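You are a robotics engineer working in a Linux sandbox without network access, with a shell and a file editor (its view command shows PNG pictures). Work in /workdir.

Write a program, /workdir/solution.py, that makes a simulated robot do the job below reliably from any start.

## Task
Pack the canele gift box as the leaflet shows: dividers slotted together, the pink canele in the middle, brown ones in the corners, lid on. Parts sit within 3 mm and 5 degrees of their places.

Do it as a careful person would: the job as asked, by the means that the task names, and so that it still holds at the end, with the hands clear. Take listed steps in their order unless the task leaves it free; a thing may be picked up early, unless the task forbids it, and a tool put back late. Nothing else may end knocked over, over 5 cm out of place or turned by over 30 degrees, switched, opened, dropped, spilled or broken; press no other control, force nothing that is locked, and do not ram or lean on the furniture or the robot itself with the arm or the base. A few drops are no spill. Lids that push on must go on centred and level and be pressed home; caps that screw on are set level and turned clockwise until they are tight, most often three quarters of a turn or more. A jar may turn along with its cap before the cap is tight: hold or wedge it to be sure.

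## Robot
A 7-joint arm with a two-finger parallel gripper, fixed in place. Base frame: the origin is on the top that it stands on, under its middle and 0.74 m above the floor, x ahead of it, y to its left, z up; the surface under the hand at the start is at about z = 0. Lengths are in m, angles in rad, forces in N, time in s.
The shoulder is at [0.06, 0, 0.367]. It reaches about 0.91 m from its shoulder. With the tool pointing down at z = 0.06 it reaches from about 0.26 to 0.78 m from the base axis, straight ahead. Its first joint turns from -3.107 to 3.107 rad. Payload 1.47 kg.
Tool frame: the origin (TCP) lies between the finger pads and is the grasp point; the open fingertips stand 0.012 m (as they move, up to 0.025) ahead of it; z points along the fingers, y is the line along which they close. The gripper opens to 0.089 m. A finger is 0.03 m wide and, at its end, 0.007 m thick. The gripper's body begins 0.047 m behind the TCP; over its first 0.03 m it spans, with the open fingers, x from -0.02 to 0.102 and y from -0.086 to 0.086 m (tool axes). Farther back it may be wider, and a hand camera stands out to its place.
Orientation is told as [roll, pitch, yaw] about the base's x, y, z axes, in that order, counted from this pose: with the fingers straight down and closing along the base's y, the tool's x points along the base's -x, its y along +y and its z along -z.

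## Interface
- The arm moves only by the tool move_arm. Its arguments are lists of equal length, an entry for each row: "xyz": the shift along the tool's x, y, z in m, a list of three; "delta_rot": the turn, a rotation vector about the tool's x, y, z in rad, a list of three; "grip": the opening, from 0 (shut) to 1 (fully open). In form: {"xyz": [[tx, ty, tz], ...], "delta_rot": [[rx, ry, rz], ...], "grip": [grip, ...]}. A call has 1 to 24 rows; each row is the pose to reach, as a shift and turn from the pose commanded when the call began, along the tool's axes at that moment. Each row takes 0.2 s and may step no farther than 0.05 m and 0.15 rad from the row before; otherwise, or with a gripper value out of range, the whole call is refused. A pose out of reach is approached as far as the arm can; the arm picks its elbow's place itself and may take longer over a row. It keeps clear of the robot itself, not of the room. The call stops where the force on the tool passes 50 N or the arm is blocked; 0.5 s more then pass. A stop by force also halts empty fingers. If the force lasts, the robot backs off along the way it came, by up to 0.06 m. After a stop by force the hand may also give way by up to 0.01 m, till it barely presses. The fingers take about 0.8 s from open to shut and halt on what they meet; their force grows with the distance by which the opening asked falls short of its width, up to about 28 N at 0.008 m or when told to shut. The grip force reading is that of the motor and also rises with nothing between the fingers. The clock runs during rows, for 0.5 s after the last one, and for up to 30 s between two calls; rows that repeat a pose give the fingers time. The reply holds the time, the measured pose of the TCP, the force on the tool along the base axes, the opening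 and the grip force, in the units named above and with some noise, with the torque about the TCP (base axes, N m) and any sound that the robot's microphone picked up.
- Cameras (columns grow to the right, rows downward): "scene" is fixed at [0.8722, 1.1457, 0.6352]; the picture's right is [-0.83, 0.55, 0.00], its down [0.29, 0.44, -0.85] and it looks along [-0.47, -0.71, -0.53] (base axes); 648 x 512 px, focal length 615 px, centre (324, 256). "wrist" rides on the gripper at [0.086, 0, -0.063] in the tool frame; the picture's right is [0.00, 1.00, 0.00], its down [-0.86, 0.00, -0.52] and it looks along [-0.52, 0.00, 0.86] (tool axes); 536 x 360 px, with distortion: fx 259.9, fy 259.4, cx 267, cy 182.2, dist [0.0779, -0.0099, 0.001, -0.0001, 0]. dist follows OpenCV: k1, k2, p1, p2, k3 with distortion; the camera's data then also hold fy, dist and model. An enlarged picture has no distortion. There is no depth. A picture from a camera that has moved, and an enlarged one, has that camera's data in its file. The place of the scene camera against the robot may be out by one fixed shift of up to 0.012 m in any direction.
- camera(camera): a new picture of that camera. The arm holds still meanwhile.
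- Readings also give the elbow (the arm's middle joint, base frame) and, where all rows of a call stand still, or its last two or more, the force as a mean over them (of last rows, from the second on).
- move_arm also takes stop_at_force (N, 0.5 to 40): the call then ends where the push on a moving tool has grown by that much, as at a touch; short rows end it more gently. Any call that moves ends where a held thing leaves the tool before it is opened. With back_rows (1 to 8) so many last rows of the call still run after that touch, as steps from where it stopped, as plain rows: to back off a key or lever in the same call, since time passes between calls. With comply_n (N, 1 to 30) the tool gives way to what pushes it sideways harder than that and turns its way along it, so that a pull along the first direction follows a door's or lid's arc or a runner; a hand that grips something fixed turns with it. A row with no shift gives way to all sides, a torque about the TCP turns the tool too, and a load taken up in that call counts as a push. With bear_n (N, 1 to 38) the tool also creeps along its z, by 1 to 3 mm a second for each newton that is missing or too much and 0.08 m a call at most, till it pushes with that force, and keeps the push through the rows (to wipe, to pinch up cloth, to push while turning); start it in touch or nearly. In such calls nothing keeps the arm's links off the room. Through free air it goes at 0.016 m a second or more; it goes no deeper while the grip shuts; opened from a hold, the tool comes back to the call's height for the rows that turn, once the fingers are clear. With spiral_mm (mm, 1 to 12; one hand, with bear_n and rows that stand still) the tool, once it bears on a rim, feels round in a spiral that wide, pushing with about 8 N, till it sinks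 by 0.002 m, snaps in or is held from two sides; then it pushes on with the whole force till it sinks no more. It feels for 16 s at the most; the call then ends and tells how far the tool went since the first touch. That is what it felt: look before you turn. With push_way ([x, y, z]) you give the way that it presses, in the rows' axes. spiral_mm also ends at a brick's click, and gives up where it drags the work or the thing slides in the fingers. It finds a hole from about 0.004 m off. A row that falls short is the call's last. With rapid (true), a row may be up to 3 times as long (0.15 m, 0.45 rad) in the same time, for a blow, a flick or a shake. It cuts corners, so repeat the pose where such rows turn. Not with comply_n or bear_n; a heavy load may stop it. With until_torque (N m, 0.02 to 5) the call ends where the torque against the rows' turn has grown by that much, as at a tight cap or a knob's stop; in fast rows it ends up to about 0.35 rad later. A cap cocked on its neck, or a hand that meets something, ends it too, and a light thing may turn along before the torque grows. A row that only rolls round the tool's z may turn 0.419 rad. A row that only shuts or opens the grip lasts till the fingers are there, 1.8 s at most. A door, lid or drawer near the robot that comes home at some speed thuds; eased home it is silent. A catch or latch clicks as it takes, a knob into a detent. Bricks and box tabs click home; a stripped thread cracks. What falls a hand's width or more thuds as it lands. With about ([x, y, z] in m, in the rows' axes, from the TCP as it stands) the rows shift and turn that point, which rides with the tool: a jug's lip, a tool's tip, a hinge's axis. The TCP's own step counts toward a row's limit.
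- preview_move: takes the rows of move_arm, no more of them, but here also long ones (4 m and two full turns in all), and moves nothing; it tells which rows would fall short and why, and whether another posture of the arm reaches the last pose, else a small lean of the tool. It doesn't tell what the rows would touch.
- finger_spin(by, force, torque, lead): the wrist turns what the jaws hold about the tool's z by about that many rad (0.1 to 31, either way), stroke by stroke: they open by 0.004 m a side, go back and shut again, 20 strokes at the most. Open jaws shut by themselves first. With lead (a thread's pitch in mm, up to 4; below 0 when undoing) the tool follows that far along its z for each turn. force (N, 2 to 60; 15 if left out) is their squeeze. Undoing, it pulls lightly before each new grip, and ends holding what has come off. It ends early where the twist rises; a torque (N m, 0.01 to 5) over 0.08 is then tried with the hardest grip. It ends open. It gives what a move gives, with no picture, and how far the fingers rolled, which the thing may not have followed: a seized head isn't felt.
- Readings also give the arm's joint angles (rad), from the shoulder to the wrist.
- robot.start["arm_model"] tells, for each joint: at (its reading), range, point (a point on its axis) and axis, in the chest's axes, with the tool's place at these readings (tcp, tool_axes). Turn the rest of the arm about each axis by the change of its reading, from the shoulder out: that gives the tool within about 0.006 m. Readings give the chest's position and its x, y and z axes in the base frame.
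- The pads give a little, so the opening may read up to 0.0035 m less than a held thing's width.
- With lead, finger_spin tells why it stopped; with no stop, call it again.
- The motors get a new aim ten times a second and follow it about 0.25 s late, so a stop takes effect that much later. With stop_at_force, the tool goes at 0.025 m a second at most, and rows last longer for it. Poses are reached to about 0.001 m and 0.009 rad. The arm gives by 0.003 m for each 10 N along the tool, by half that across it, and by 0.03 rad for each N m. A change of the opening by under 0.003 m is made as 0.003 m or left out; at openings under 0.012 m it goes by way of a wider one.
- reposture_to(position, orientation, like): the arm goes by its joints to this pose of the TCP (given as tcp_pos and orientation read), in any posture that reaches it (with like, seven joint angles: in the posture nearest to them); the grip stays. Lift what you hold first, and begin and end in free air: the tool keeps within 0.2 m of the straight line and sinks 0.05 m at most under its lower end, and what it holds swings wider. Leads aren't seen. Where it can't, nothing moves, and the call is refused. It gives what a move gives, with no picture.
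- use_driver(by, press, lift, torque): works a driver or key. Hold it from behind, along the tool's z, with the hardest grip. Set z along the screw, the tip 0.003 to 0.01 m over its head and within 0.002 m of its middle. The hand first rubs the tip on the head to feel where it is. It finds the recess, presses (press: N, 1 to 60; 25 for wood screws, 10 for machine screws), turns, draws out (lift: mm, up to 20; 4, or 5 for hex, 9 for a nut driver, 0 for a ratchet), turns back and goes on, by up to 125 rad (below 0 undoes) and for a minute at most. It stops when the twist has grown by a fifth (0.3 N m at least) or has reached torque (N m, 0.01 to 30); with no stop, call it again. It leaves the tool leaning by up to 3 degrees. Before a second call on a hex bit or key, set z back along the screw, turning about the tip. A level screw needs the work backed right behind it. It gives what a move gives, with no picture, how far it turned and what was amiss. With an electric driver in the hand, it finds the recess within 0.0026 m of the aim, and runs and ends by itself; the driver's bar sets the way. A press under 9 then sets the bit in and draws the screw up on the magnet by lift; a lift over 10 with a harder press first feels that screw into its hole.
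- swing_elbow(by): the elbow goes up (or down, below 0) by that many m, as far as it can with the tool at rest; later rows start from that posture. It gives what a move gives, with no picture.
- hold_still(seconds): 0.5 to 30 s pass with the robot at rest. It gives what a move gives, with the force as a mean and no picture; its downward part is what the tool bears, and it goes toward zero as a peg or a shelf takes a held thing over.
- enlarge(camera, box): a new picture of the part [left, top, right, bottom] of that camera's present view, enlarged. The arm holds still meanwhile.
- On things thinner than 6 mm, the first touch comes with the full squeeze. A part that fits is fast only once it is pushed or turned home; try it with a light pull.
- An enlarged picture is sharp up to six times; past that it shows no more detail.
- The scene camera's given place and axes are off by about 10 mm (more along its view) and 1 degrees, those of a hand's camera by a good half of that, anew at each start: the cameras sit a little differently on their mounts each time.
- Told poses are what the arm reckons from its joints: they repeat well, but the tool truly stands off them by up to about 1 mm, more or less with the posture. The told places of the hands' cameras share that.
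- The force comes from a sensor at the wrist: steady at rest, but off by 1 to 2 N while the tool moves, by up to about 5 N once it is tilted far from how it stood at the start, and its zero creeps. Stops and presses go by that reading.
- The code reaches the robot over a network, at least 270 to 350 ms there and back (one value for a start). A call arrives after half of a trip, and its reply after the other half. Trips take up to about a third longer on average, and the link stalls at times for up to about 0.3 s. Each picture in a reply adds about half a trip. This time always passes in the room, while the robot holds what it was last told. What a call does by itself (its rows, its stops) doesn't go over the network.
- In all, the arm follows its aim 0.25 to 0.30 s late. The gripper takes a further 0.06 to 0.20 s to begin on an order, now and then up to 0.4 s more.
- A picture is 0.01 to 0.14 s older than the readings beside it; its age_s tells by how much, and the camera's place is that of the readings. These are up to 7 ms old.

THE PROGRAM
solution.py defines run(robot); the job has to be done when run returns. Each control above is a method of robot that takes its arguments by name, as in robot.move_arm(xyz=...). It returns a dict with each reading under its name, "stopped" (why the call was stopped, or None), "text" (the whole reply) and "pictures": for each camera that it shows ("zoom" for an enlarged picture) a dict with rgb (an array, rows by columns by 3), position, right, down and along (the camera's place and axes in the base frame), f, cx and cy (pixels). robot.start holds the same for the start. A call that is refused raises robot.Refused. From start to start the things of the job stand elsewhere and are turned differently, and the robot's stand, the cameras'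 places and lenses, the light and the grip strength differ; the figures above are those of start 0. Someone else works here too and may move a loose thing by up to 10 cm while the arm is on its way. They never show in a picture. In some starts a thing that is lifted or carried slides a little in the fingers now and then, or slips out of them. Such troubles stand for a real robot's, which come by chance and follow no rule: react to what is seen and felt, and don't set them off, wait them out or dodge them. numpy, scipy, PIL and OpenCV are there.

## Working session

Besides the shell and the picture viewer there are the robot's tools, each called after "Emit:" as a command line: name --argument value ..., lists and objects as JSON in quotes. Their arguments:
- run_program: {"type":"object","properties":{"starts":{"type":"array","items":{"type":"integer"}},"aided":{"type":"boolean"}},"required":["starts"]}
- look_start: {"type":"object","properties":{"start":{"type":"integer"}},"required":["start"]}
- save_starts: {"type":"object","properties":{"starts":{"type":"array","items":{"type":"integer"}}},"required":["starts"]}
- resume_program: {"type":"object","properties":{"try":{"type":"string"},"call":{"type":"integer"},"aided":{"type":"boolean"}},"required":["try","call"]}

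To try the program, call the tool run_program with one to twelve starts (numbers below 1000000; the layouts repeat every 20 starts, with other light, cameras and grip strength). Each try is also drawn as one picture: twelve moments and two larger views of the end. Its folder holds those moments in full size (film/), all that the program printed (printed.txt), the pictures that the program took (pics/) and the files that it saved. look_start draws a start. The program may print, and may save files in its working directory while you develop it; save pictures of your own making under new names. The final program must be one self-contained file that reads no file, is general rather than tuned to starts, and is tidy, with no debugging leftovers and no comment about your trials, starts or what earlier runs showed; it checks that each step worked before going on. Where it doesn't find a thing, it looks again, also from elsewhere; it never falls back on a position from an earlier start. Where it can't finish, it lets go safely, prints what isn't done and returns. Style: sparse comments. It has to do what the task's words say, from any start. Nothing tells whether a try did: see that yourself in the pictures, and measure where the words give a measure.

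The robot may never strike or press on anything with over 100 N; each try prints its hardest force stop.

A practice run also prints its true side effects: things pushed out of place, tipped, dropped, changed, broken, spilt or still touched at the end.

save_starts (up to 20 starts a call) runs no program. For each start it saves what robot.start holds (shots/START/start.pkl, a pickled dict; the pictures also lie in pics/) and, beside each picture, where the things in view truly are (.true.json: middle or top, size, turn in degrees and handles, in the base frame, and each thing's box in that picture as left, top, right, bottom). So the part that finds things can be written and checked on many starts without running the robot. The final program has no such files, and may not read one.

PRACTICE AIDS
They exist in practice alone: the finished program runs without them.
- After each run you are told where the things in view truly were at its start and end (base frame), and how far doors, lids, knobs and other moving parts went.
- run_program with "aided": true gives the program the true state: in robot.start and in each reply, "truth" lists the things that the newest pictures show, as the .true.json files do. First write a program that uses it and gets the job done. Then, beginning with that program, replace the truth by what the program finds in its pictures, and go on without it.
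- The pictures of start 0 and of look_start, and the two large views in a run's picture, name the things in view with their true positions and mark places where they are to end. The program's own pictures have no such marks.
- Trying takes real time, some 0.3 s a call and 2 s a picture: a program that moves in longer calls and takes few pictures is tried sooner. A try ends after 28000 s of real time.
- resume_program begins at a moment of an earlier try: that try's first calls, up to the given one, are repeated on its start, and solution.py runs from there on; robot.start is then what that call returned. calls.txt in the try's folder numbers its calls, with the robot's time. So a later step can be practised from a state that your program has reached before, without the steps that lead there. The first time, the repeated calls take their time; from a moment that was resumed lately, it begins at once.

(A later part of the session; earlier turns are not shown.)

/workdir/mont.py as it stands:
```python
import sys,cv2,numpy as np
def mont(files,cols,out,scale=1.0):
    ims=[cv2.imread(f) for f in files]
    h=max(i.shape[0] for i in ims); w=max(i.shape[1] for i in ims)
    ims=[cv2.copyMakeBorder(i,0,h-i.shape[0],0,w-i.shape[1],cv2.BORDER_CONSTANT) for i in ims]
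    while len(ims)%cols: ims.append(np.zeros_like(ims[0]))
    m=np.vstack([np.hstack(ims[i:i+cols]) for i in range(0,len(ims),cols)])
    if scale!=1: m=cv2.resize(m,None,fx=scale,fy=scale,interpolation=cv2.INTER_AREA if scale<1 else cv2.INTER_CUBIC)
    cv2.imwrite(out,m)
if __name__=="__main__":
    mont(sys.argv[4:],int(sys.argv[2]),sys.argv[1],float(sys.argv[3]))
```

View /workdir/m1.png

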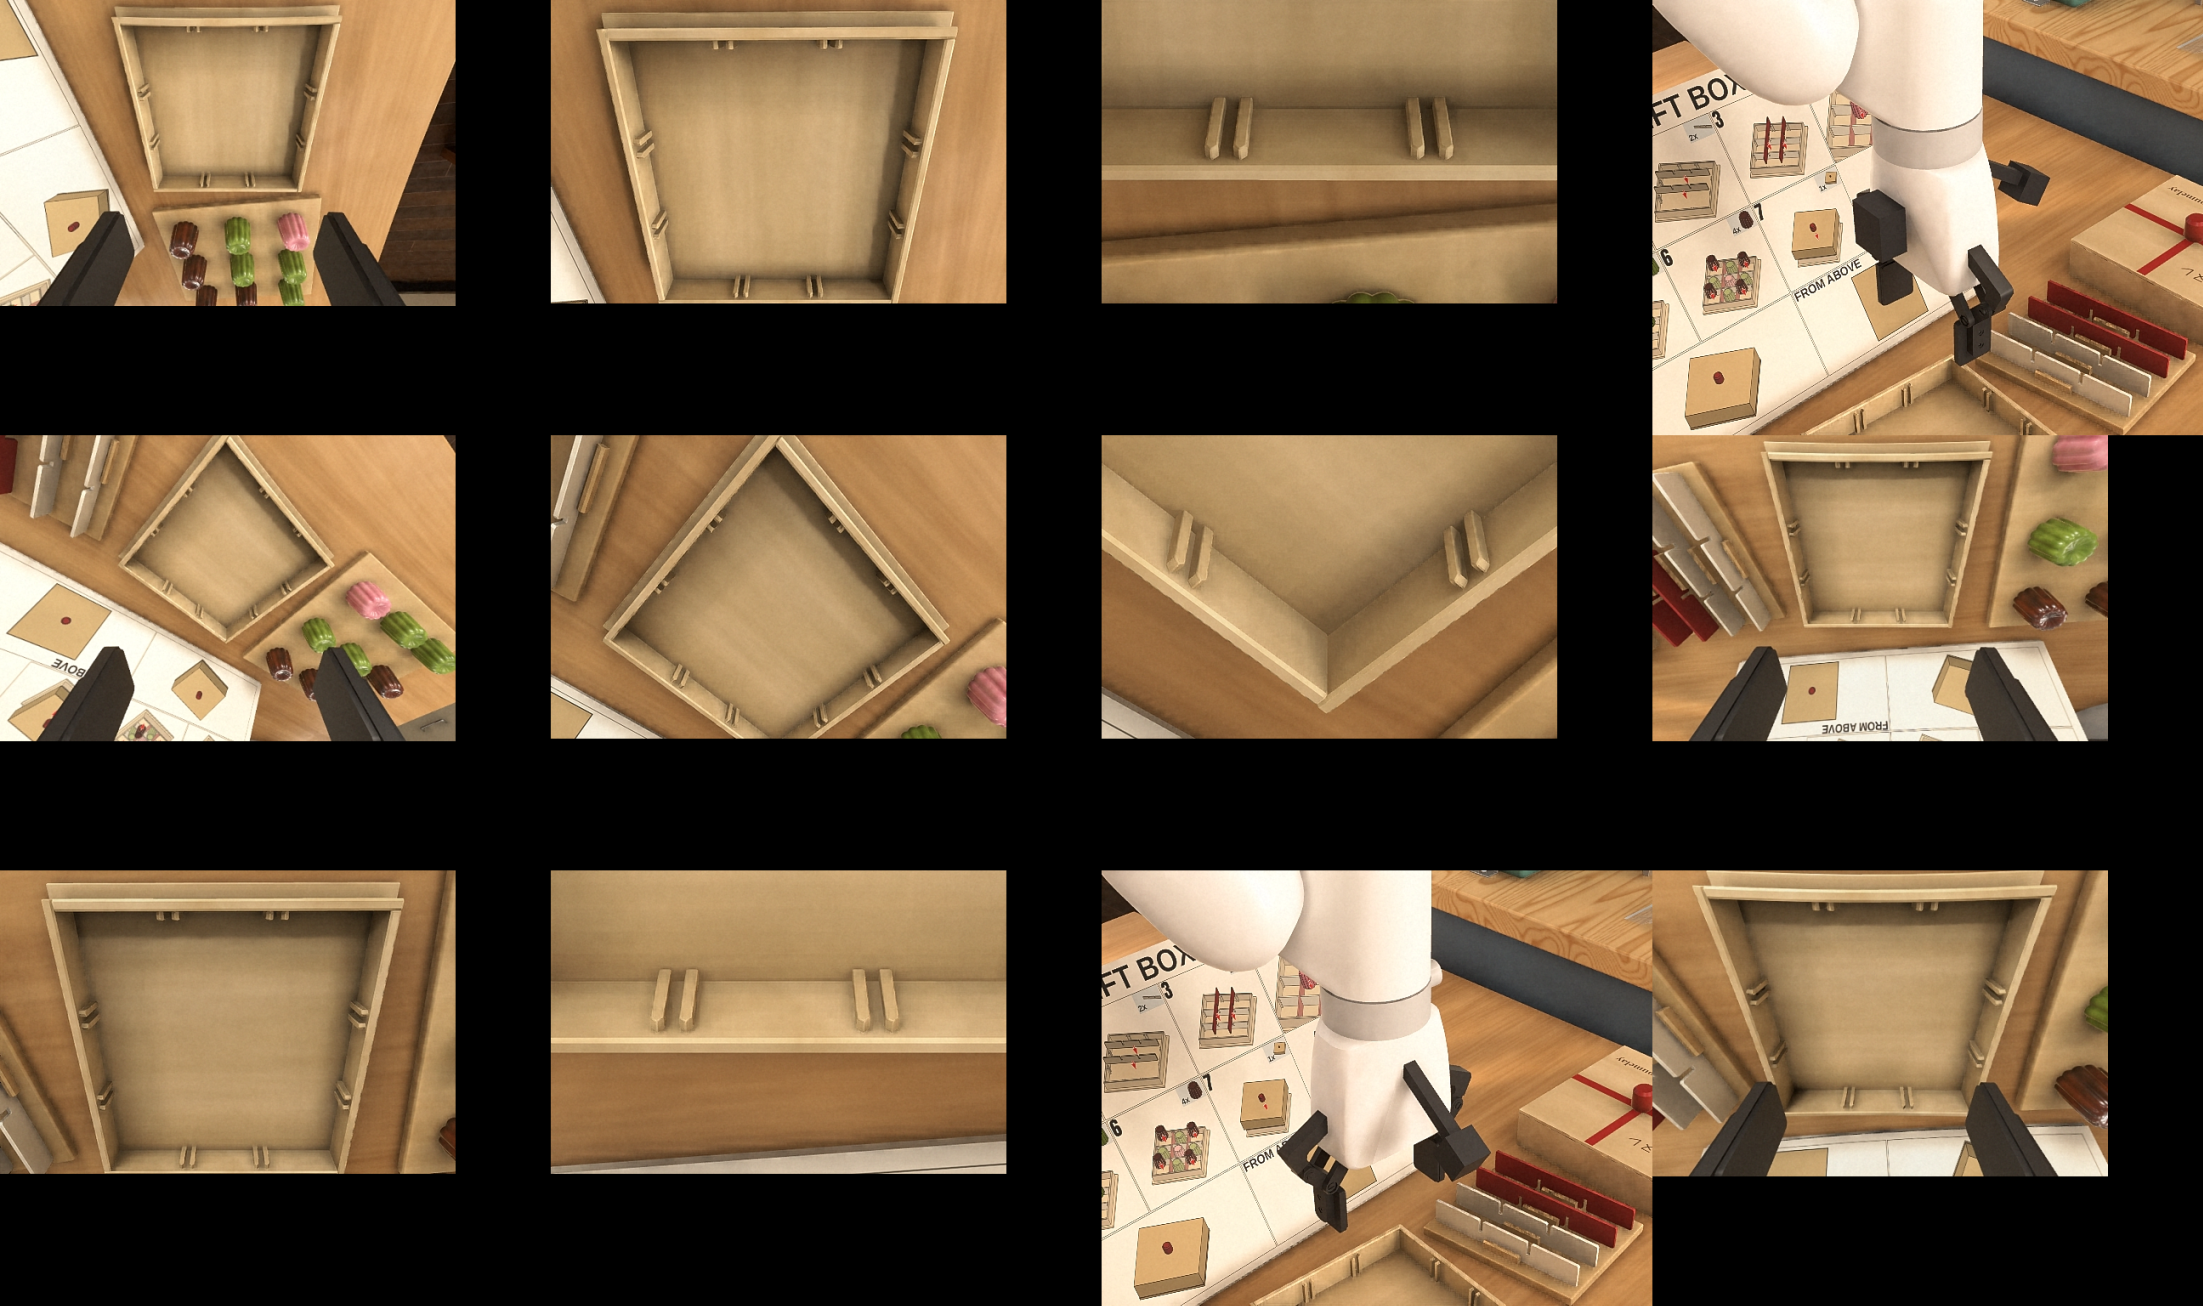

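View /workdir/m2.png

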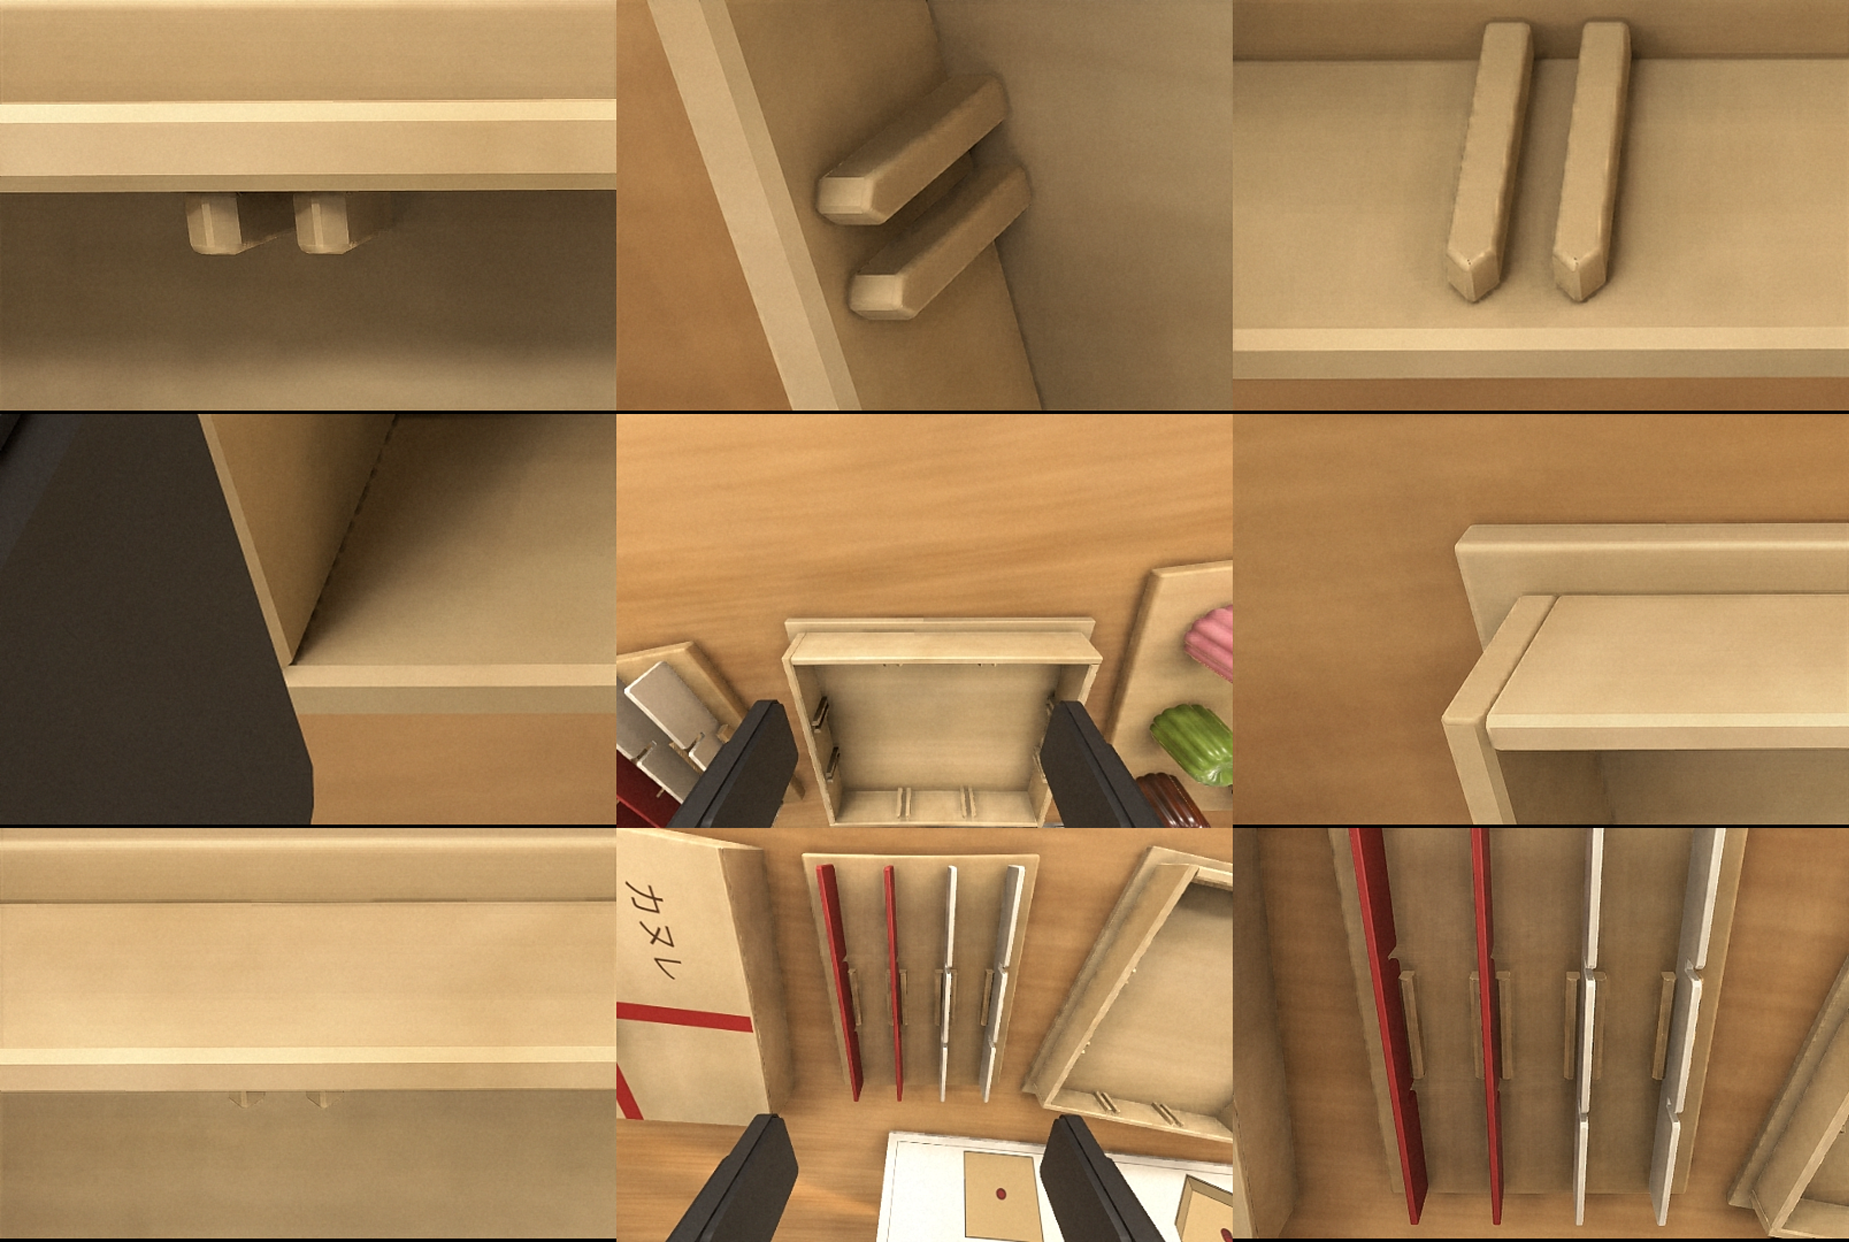

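```bash
cd /workdir && d=runs/008_start1/pics; python3 mont.py m1.png 3 1.0 $d/0{50,55,60,64,65,67,68,72,75,80,85,87}_*.png
```

```text
(no output)
```

View /workdir/m1.png

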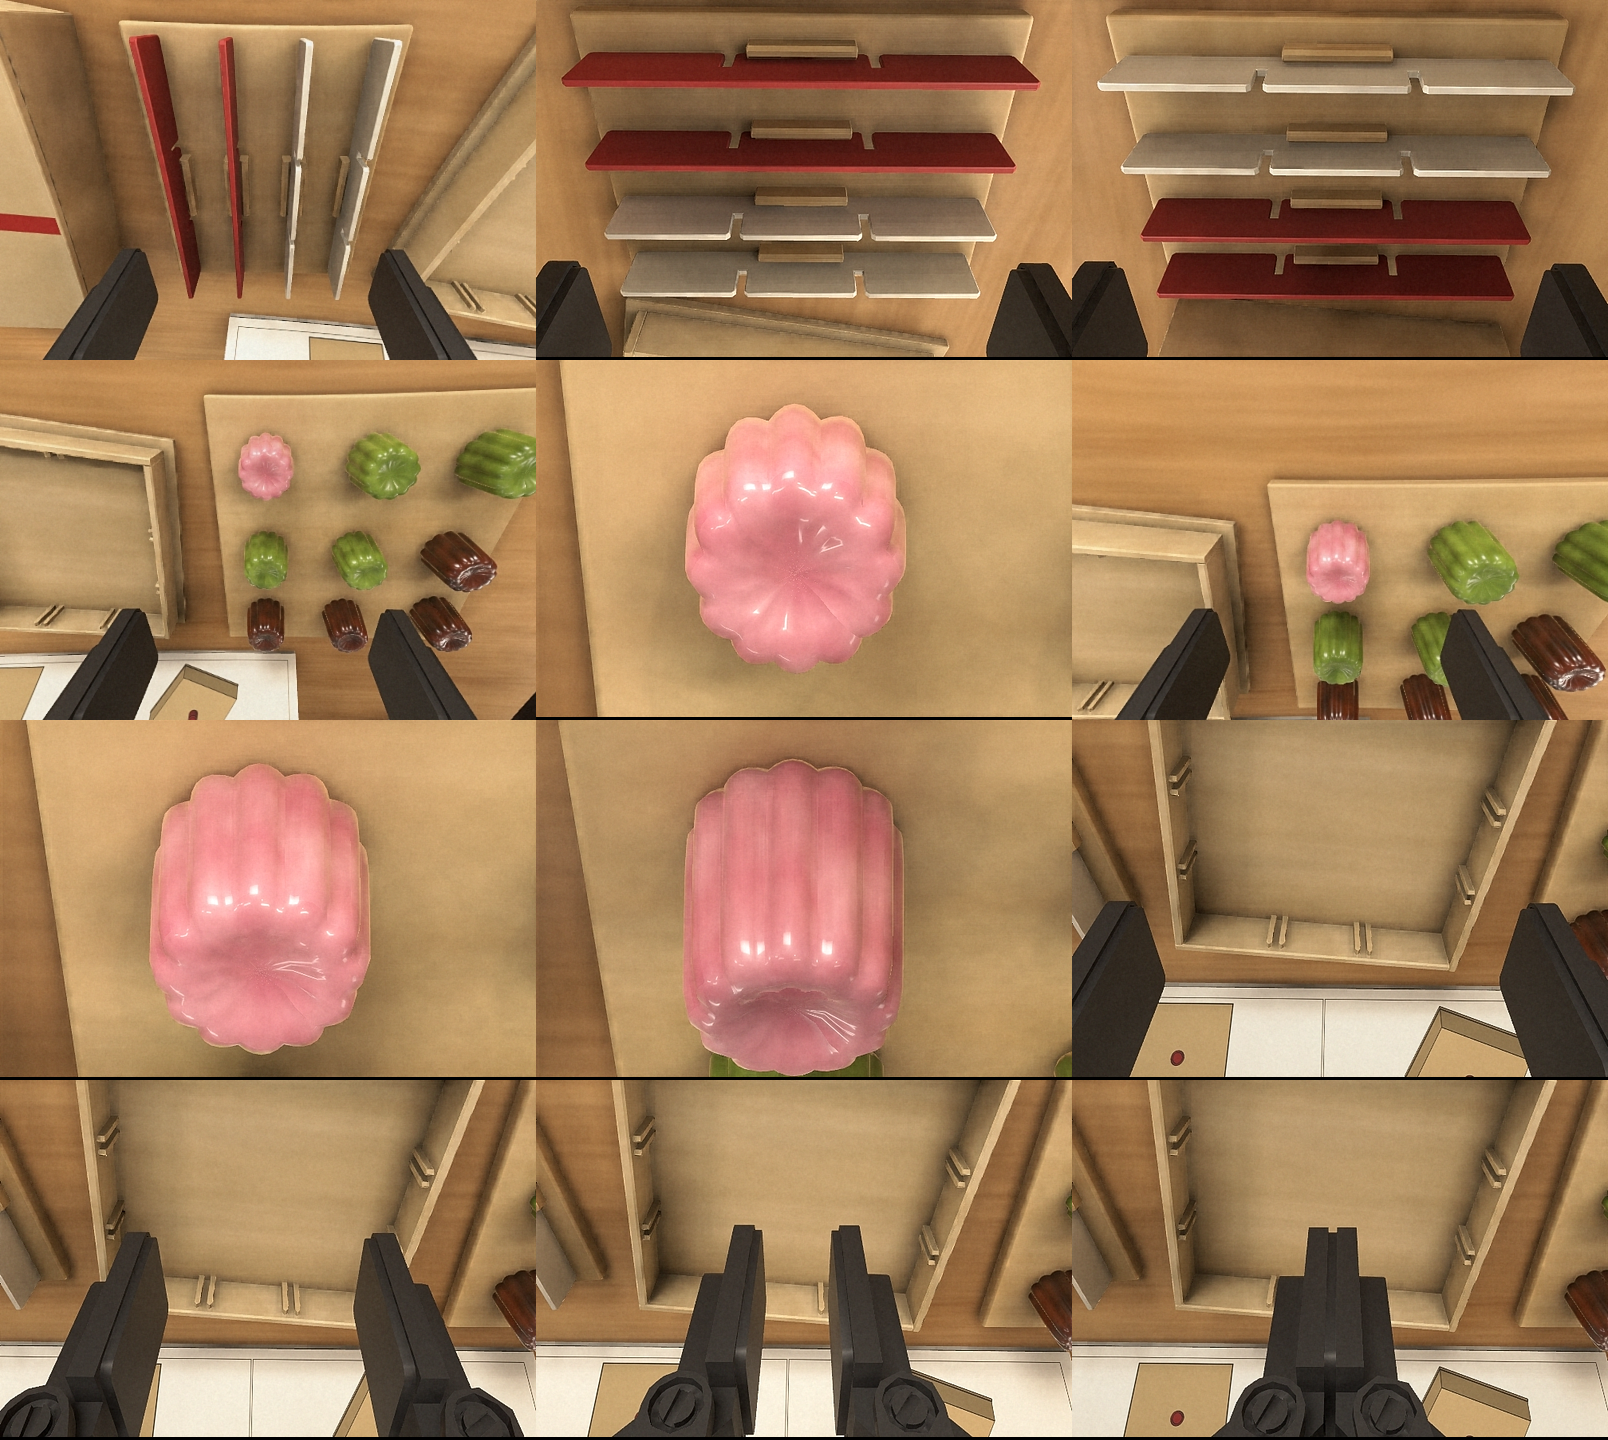

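```bash
cd /workdir && cat > dev/off.py <<'EOF'
import json,glob,cv2,numpy as np,pickle,os
from scipy.spatial.transform import Rotation as Rot
np.set_printoptions(suppress=True,linewidth=200,precision=4)
def load(f):
    f=glob.glob(f+'*.png')[0] if not f.endswith('.png') else f
    d=json.load(open(f[:-4]+'.json'))
    d={k:(np.array(v) if isinstance(v,list) else v) for k,v in d.items()}
    d['rgb']=cv2.imread(f)[:,:,::-1].copy(); d['file']=f
    return d
def proj(d,P,m=np.zeros(6)):
    R=np.array([d['right'],d['down'],d['along']]); R=Rot.from_matrix(R).as_matrix()
    c=((P-d['position'])@R.T-m[3:6])@Rot.from_rotvec(m[:3]).as_matrix()
    x,y=c[...,0]/c[...,2],c[...,1]/c[...,2]
    if 'dist' in d:
        k1,k2,p1,p2,k3=d['dist']; r=x*x+y*y; s=1+k1*r+k2*r*r
        x,y=x*s+2*p1*x*y+p2*(r+2*x*x),y*s+p1*(r+2*y*y)+2*p2*x*y
    k=1+(m[6] if len(m)>6 else 0)
    return np.stack([d['f']*x*k+d['cx'],d.get('fy',d['f'])*y*k+d['cy']],-1)
def rz(a): return Rot.from_rotvec([0,0,a]).as_matrix()
EOF
cat > dev/a2.py <<'EOF'
import sys; sys.path.insert(0,'dev')
from off import *
from scipy.optimize import least_squares
D='runs/008_start1/pics/'
names=['005','010','015','021','026','030','041','046','050','054','059','064','067','006','012','016','022','027','031','047','055','060']
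V=[load(D+n) for n in names]
sift=cv2.SIFT_create(4000,contrastThreshold=0.01)
# rectify to the table plane so that features match between turned views
K=[]
for v in V:
    g=np.mgrid[0:1100,0:1500][::-1].transpose(1,2,0)*0.0005
    P=np.dstack([0.1+g[...,1],0.1+g[...,0],np.full(g.shape[:2],0.03)])
    uv=proj(v,P).astype(np.float32)
    R=np.array([v['right'],v['down'],v['along']]); c=(P-v['position'])@R.T
    ok=(c[...,2]>0.05)&(c[...,2]<0.4)&(np.hypot(c[...,0],c[...,1])<1.3*c[...,2])
    im=cv2.remap(v['rgb'],uv[...,0],uv[...,1],cv2.INTER_CUBIC)*ok[...,None]
    gr=cv2.cvtColor(im,cv2.COLOR_RGB2GRAY)
    mask=cv2.erode((im.max(2)>0).astype(np.uint8),np.ones((15,15)))
    k,de=sift.detectAndCompute(gr,mask)
    pt=np.array([a.pt for a in k]).astype(np.float32)
    u=np.stack([cv2.remap(uv[...,i],pt[None,:,0],pt[None,:,1],cv2.INTER_LINEAR)[0] for i in (0,1)],1)
    K.append((pt,u,de))
def rays(v,uv,m):
    if 'dist' in v:
        xy=cv2.undistortPoints(uv.reshape(-1,1,2).astype(float),np.array([[v['f'],0,v['cx']],[0,v['fy'],v['cy']],[0,0,1]]),v['dist']).reshape(-1,2)
    else: xy=(uv-[v['cx'],v['cy']])/v['f']
    xy=xy/(1+m[6])
    R=Rot.from_matrix(np.array([v['right'],v['down'],v['along']])).as_matrix()
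    d=np.c_[xy,np.ones(len(xy))]@Rot.from_rotvec(m[:3]).as_matrix().T@R
    return v['position']+m[3:6]@R,d/np.linalg.norm(d,axis=1)[:,None]
M=[]
bf=cv2.BFMatcher()
for i in range(len(V)):
    for j in range(i):
        if np.linalg.norm(V[i]['position']-V[j]['position'])<0.02: continue
        mm=[a for a,b in bf.knnMatch(K[i][2],K[j][2],k=2) if a.distance<0.7*b.distance and np.linalg.norm(K[i][0][a.queryIdx]-K[j][0][a.trainIdx])<60]
        if len(mm)>4: M.append((i,j,K[i][1][[a.queryIdx for a in mm]],K[j][1][[a.trainIdx for a in mm]]))
print(len(M),sum(len(a[2]) for a in M))
def res(m):
    out=[]
    for i,j,a,b in M:
        o1,d1=rays(V[i],a,m);o2,d2=rays(V[j],b,m); n=np.cross(d1,d2)
        out.append((n@(o1-o2))/np.maximum(np.linalg.norm(n,axis=1),0.1))
    return np.concatenate(out)*1000
for freef in (0,1):
    m=np.zeros(7)
    for s in (3,1,0.4):
        r=least_squares(lambda m:np.r_[res(m),m[6]*(1e6 if not freef else 0)],m,loss='cauchy',f_scale=s,x_scale=0.001); m=r.x
    print(m*1000,np.median(abs(r.fun)))
EOF
python3 dev/a2.py
```

```text
57 791
[ -4.8087   2.1379  -4.0649   0.725   11.4384 -21.8818   0.    ] 0.5514642474882403
[ -4.8837   2.1547  -3.9972   0.7094   7.6513 -16.0994   2.3718] 0.5484392350263779/workdir/dev/a2.py:13: RuntimeWarning: overflow encountered in cast
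  uv=proj(v,P).astype(np.float32)
```

```bash
cd /workdir && cat > dev/a3.py <<'EOF'
import sys; sys.path.insert(0,'dev')
from off import *
D='runs/008_start1/pics/'
m=np.array([-4.8,2.1,-4.0,0.7,-1.4,-0.8])/1000
out=[]
for n in ['006','016','022','031']:
    v=load(D+n)
    rows=[]
    for k in range(4):
        R=rz(np.radians(83)+k*np.pi/2)
        t,s=np.meshgrid(np.arange(-0.09,0.09,0.0004),np.arange(0.074,0.098,0.0002))
        P=np.dstack([s,t,np.full(s.shape,0.032)])@R.T+[0.405,0.373,0]
        uv=proj(v,P,m).astype(np.float32)
        im=cv2.remap(v['rgb'],uv[...,0],uv[...,1],cv2.INTER_CUBIC)
        f=im.astype(float)+5
        ch=np.clip((np.log(f[...,1]/f[...,0])+0.5)*600,0,255).astype(np.uint8)
        im[60,::6]=(0,0,255); 
        rows.append(np.hstack([im,np.dstack([ch]*3)]))
    out.append(np.vstack(rows))
cv2.imwrite('m1.png',np.vstack([np.hstack(out[:2]),np.hstack(out[2:])])[:,:,::-1])
EOF
python3 dev/a3.py
```

```text
(no output)
```

View /workdir/m1.png

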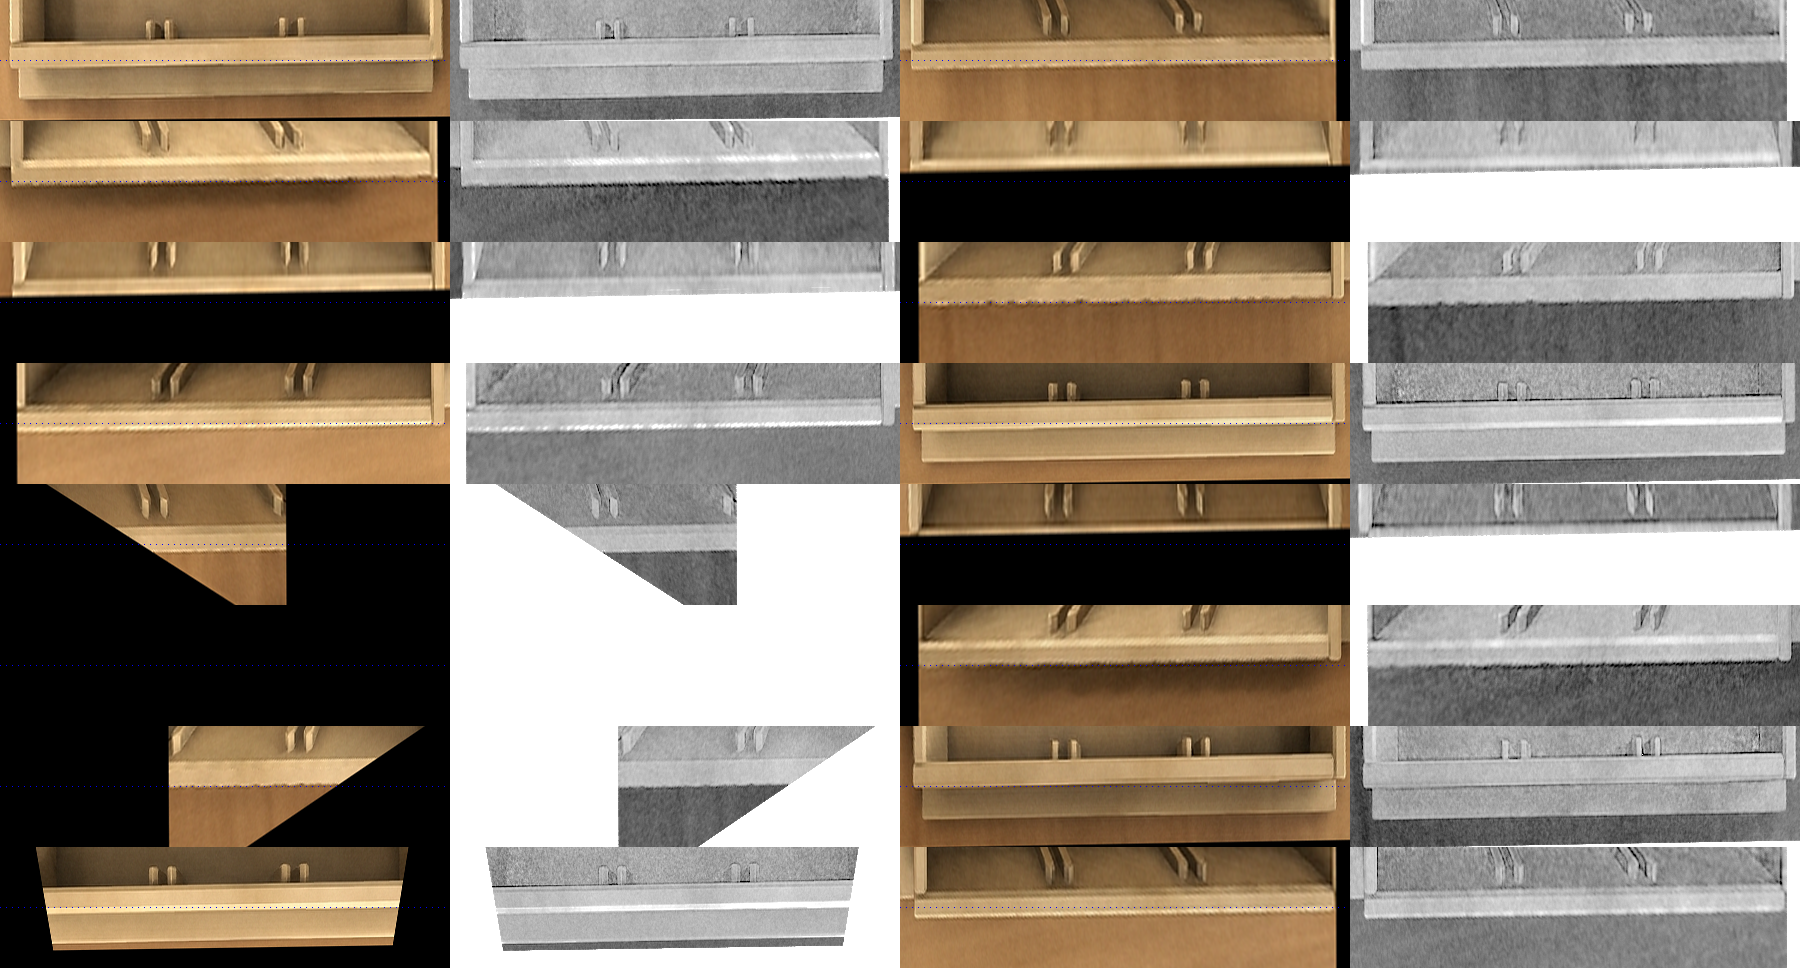

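```bash
cd /workdir && cat > dev/a4.py <<'EOF'
import sys; sys.path.insert(0,'dev')
from off import *
from scipy.optimize import least_squares
from scipy.ndimage import gaussian_filter1d, map_coordinates
D='runs/008_start1/pics/'
names=['005','010','015','021','026','030','041','046','006','007','012','013','016','017','022','023','027','028','031','033','035','036','038','039','042','043','080','082']
V=[load(D+n) for n in names]
for v in V:
    f=np.log(v['rgb'].astype(np.float32)+5); v['ch']=f[...,1]-f[...,0]; v['in']=f.mean(2); v['dark']=v['rgb'].max(2)<70
def rays(v,uv,m):
    if 'dist' in v:
        xy=cv2.undistortPoints(uv.reshape(-1,1,2).astype(float),np.array([[v['f'],0,v['cx']],[0,v['fy'],v['cy']],[0,0,1]]),v['dist']).reshape(-1,2)
    else: xy=(uv-[v['cx'],v['cy']])/v['f']
    xy=xy/(1+m[6])
    R=Rot.from_matrix(np.array([v['right'],v['down'],v['along']])).as_matrix()
    d=np.c_[xy,np.ones(len(xy))]@Rot.from_rotvec(m[:3]).as_matrix().T@R
    return v['position']+m[3:6]@R,d/np.linalg.norm(d,axis=1)[:,None]
# x: mount7, bx,by,yaw, A, Ai, B, zf, pixel offset
def prof(x,kind,cam):
    A,Ai,B,zf=x[10:14]; H=0.032;c=0.001
    if kind=='out':
        C=[(A-c,H),(A,H-c),(B,zf-0.0005),(B,0.0005)]
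        return int(np.argmax([(e-cam[0])/(cam[1]-z) for e,z in C])),C
    if kind=='in':
        C=[(Ai+c,H),(Ai,H-c)]
        return int(np.argmin([(e-cam[0])/(cam[1]-z) for e,z in C])),C
    return 0,[(Ai,zf)]
def measure(x,w):
    O=[]
    for iv,v in enumerate(V):
        for k in range(4):
            R=rz(x[9]+k*np.pi/2); c0=np.r_[x[7:9],0]; cam=((v['position']-c0)@R)[[0,2]]
            for kind in ('out','in','floor'):
                if kind=='in' and cam[0]<0.08: continue
                if kind=='floor' and cam[0]>0.05: continue
                i,C=prof(x,kind,cam); e,z=C[i]
                for t0 in (np.arange(-0.07,0.071,0.014) if kind=='out' else (-0.06,-0.048,-0.008,0.008,0.048,0.06)):
                    s=np.arange(-w,w,0.0001); t,S=np.meshgrid(t0+np.linspace(-0.006,0.006,25),s)
                    P=np.dstack([e+S,t,np.full(t.shape,z)])@R.T+c0
                    uv=proj(v,P,x[:7]); h,wd=v['ch'].shape
                    if uv.min()<1 or uv[...,0].max()>wd-2 or uv[...,1].max()>h-2: continue
                    co=[uv[...,1],uv[...,0]]
                    if map_coordinates(v['dark'].astype(np.float32),co,order=1).max()>0: continue
                    p=map_coordinates(v['ch' if kind=='out' else 'in'],co,order=1).mean(1)
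                    px=np.linalg.norm(uv[-1,12]-uv[0,12])/len(s)
                    g=gaussian_filter1d(p,0.8/px,order=1)/px*(-1 if kind=='out' else 1)
                    if kind=='floor': g=abs(g)
                    j=np.argmax(g)
                    if j<2 or j>len(s)-3 or g[j]<0.02: continue
                    O.append((iv,k,kind,i,uv[j,12]))
    return O
def res(x,O):
    r=[]
    for iv in range(len(V)):
        o=[a for a in O if a[0]==iv]
        if not o: continue
        org,d=rays(V[iv],np.array([a[4] for a in o])+x[14:16],x[:7])
        for a,dd in zip(o,d):
            an=x[9]+a[1]*np.pi/2; n=np.array([np.cos(an),np.sin(an),0]); tl=np.array([-n[1],n[0],0])
            e,z=prof(x,a[2],(0,1))[1][a[3]]
            nn=np.cross(dd,tl); r.append((org-np.r_[x[7:9],z]-n*e)@nn/np.linalg.norm(nn))
    return np.array(r)*1000
x=np.r_[np.array([-4.8,2.1,-4.0,0.7,-1.4,-0.8,0])/1000,0.405,0.373,np.radians(83),0.0865,0.082,0.093,0.005,0,0]
for w,free in ((0.004,0),(0.002,0),(0.0015,0),(0.0015,1)):
    O=measure(x,w)
    r=least_squares(lambda y:np.r_[res(y,O),y[6]*(1 if free else 1e6),y[14:16]*(0.01 if free else 1e3)],x,loss='cauchy',f_scale=0.2,x_scale=np.r_[[0.001]*14,1,1]); x=r.x
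    print(len(O),x[:7]*1000,x[7:9],np.degrees(x[9]),x[10:14]*1000,x[14:],np.median(abs(r.fun)))
    if not free: pickle.dump(x,open('dev/x1.pkl','wb'))
rr=res(x,O)
for iv in range(len(V)):
    print(names[iv],[(k,kind,round(float(np.median([q for q,a in zip(rr,O) if a[:3]==(iv,k,kind)])),2)) for k in range(4) for kind in ('out','in','floor') if any(a[:3]==(iv,k,kind) for a in O)])
EOF
python3 dev/a4.py
```

```text
792 [-6.637  -0.1534 -3.3425  1.3354 -3.0045  1.0205  0.    ] [0.4058 0.3736] 83.44987299447378 [85.9538 81.1319 93.1006  6.3592] [0. 0.] 0.10073533004561713
792 [-6.5986 -0.2586 -3.2253  1.3595 -3.0161  1.038   0.    ] [0.4058 0.3736] 83.45183238036553 [85.945  81.1274 93.1007  6.3865] [0. 0.] 0.08945920752710533
784 [-6.6567 -0.2571 -3.1889  1.3622 -3.0086  1.053   0.    ] [0.4058 0.3736] 83.44960097272062 [85.947  81.104  93.0867  6.3743] [0. 0.] 0.08184292483858703
784 [-6.5356 -0.5781 -3.3295  1.3101 -3.076   0.5231  2.6232] [0.4058 0.3736] 83.46050384407518 [85.9551 81.1247 93.0455  6.3238] [0.1886 0.1967] 0.07298404783667592
005 [(0, 'out', 0.14), (0, 'in', 0.07), (1, 'out', 0.16), (1, 'floor', 0.12), (2, 'out', 0.07), (2, 'floor', 0.19), (3, 'out', 0.03)]
010 [(0, 'out', 0.13), (1, 'out', 0.0), (1, 'floor', -0.05), (2, 'out', -0.0), (2, 'floor', 0.15), (3, 'out', 0.07)]
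015 [(0, 'out', -0.07), (0, 'floor', 0.01), (1, 'out', -0.02), (1, 'floor', 0.1), (2, 'out', 0.01), (2, 'floor', 0.02), (3, 'out', 0.05)]
021 [(0, 'out', -0.05), (0, 'floor', 0.31), (1, 'out', -0.01), (1, 'floor', 0.0), (2, 'out', 0.06), (2, 'floor', 0.14)]
026 [(0, 'out', 0.01), (0, 'floor', -0.09), (1, 'out', 0.07), (1, 'floor', 0.02), (2, 'out', -0.01), (3, 'out', -0.02)]
030 [(0, 'out', 0.06), (0, 'floor', -0.1), (1, 'out', -0.08), (1, 'floor', -0.08), (2, 'out', 0.13), (2, 'in', -0.09), (3, 'out', 0.24)]
041 [(0, 'out', -0.15), (0, 'floor', -0.47), (1, 'floor', 0.01), (2, 'out', 0.22), (2, 'floor', 0.1), (3, 'out', -0.09), (3, 'in', 0.14)]
046 [(0, 'out', 0.01), (0, 'in', 0.04), (1, 'out', 0.07), (1, 'floor', -0.04), (3, 'out', -0.18)]
006 [(0, 'out', 0.06), (0, 'in', -0.03), (1, 'out', 0.08), (1, 'floor', 0.1), (2, 'floor', 0.03), (3, 'out', -0.12)]
007 [(2, 'out', -0.08), (2, 'floor', -0.05)]
012 [(0, 'out', 0.07), (1, 'out', -0.18), (1, 'floor', -0.16), (2, 'out', -0.27), (2, 'floor', -0.05), (3, 'out', 0.01)]
013 [(1, 'out', -0.05), (1, 'floor', -0.01), (2, 'out', 0.0), (2, 'floor', 0.03)]
016 [(0, 'out', -0.19), (0, 'floor', -0.18), (1, 'floor', -0.3), (2, 'out', 0.05), (2, 'floor', 0.06), (3, 'out', -0.12)]
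017 [(1, 'out', 0.06), (1, 'floor', 0.05)]
022 [(0, 'out', -0.16), (0, 'floor', -0.32), (2, 'out', 0.06), (2, 'floor', 0.06), (3, 'in', -0.17)]
023 [(1, 'out', -0.05), (1, 'floor', -0.01)]
027 [(0, 'out', -0.01), (0, 'floor', -0.33), (1, 'out', -0.04), (1, 'floor', 0.07), (2, 'out', -0.08), (3, 'out', -0.27)]
028 [(0, 'out', 0.05), (0, 'floor', -0.18), (1, 'out', 0.32), (1, 'floor', 0.44)]
031 [(0, 'floor', -0.46), (1, 'out', -0.28), (1, 'floor', -0.12), (2, 'out', -0.03), (2, 'in', 0.02), (3, 'out', 0.14)]
033 [(0, 'out', 0.13), (0, 'floor', 0.13)]
035 []
036 [(0, 'out', -0.29)]
038 [(1, 'out', 0.04)]
039 [(1, 'out', 0.11)]
042 [(0, 'floor', -1.03), (3, 'out', -0.24), (3, 'in', -0.08)]
043 [(3, 'in', 0.05)]
080 [(0, 'out', 0.09), (0, 'floor', 0.04), (1, 'out', 0.01), (1, 'floor', 0.05), (2, 'out', -0.03), (2, 'floor', -0.04)]
082 [(0, 'out', 0.09), (0, 'floor', -0.01), (1, 'out', -0.04), (1, 'floor', -0.01), (2, 'out', -0.11), (2, 'floor', -0.03)]
```

```bash
cd /workdir && cat > dev/a5.py <<'EOF'
import sys; sys.path.insert(0,'dev')
from off import *
D='runs/008_start1/pics/'
x=pickle.load(open('dev/x1.pkl','rb')); m=x[:6]
def rect(v,O,U,W,ur,wr,res,grid=0.005):
    u,w=np.meshgrid(np.arange(*ur,res),np.arange(*wr,res))
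    P=O+u[...,None]*U+w[...,None]*W
    uv=proj(v,P,m).astype(np.float32)
    im=cv2.remap(v['rgb'],uv[...,0],uv[...,1],cv2.INTER_CUBIC)
    for a in np.arange(np.ceil(ur[0]/grid)*grid,ur[1],grid):
        i=int(round((a-ur[0])/res))
        if i<im.shape[1]: im[::4,i]=(0,0,255) if abs(a)>1e-6 else (0,255,0)
    for a in np.arange(np.ceil(wr[0]/grid)*grid,wr[1],grid):
        i=int(round((a-wr[0])/res))
        if i<im.shape[0]: im[i,::4]=(0,0,255) if abs(a)>1e-6 else (0,255,0)
    return im
R=rz(x[9]); c=np.r_[x[7:9],0]; Z=np.array([0,0,1.])
a=rect(load(D+'038'),c+R@[0,0.078,0.032],R[:,0],-Z,(-0.04,-0.015),(-0.003,0.03),0.0001)
a2=rect(load(D+'017'),c+R@[0,0.078,0.032],R[:,0],-Z,(-0.04,0.04),(-0.003,0.03),0.0001)
a3=rect(load(D+'035'),c+R@[0,-0.081,0.029],R[:,0],R[:,1],(-0.04,-0.015),(-0.013,0.02),0.0001)
Rd=rz(np.radians(6.2))
b=rect(load(D+'060'),np.array([0.4145,0.5245,0.036])-Rd[:,1]*0.0015,Rd[:,0],-Z,(-0.085,0.085),(-0.003,0.03),0.0001)
b2=rect(load(D+'055'),np.array([0.4035,0.6255,0.036])+Rd[:,1]*0.0015,Rd[:,0],-Z,(-0.085,0.085),(-0.003,0.03),0.0001)
top=np.hstack([a,a2,a3]); top=np.pad(top,((0,0),(0,b.shape[1]-top.shape[1]),(0,0)))
cv2.imwrite('m1.png',np.vstack([top,b,b2])[:,:,::-1])
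# canele
ims=[]
for n in ('065','068','072'):
    v=load(D+n); im=v['rgb']
    t=np.linspace(0,2*np.pi,100)
    for r,z in ((0.0185,0.011),(0.0170,0.03),(0.0155,0.044)):
        P=np.c_[0.475+r*np.cos(t),0.205+r*np.sin(t),np.full(100,z)]
        cv2.polylines(im,[np.round(proj(v,P,m)*16).astype(np.int32)],True,(0,0,255),1,cv2.LINE_AA,4)
    ims.append(im)
cv2.imwrite('m2.png',np.hstack(ims)[:,:,::-1])
L=pickle.load(open('runs/008_start1/log.pkl','rb'))
ws=[r['grip_width'] for r in L if 'grip_width' in r][-7:-1]; print(ws)
for n,w in zip(('075','078','080','082','085','087'),ws):
    v=load(D+n); dark=(v['rgb'].max(2)<75).astype(np.uint8); dark=cv2.morphologyEx(dark,cv2.MORPH_OPEN,np.ones((3,3)))
    o=[]
    for sl in (slice(0,262),slice(262,None)):
        d=dark.copy(); k=np.zeros_like(d); k[:,sl]=1; d*=k
        nn,lab,st,_=cv2.connectedComponentsWithStats(d); i=1+np.argmax(st[1:,4]); top=st[i,1]
        us=np.nonzero(lab[top+2]==i)[0]
        for u in (us[0]-.5,us[-1]+.5):
            dd=Rot.from_rotvec(m[:3]).as_matrix()@[(u-v['cx'])/v['f'],(top-.5-v['cy'])/v['f'],1]
            M=np.array([[0,1,0],[-0.8555,0,-0.518],[-0.518,0,0.8555]])
            dd=dd@M; org=np.array([0.086,0,-0.063])+m[3:]@M
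            o.append((org+dd*(0.015-org[0])/dd[0])[1:]*1000)
    print(w,np.round(o,1).tolist())
EOF
python3 dev/a5.py
```

```text
[0.0888, 0.0708, 0.0528, 0.036, 0.018, 0.0]
0.0888 [[-58.8, 28.6], [-57.2, 28.6], [45.5, 10.9], [52.3, 10.9]]
0.0708 [[-59.0, 29.0], [-57.3, 29.0], [36.8, 17.2], [43.2, 17.2]]
0.0528 [[-34.9, 21.2], [-28.3, 21.2], [28.0, 21.1], [34.1, 21.1]]
0.036 [[-25.6, 23.1], [-20.5, 23.2], [20.2, 23.0], [25.1, 23.0]]
0.018 [[-16.5, 24.0], [-11.3, 24.0], [10.7, 23.7], [16.2, 23.7]]
0.0 [[-6.3, 22.8], [-1.4, 22.9], [1.2, 22.9], [5.8, 22.9]]
```

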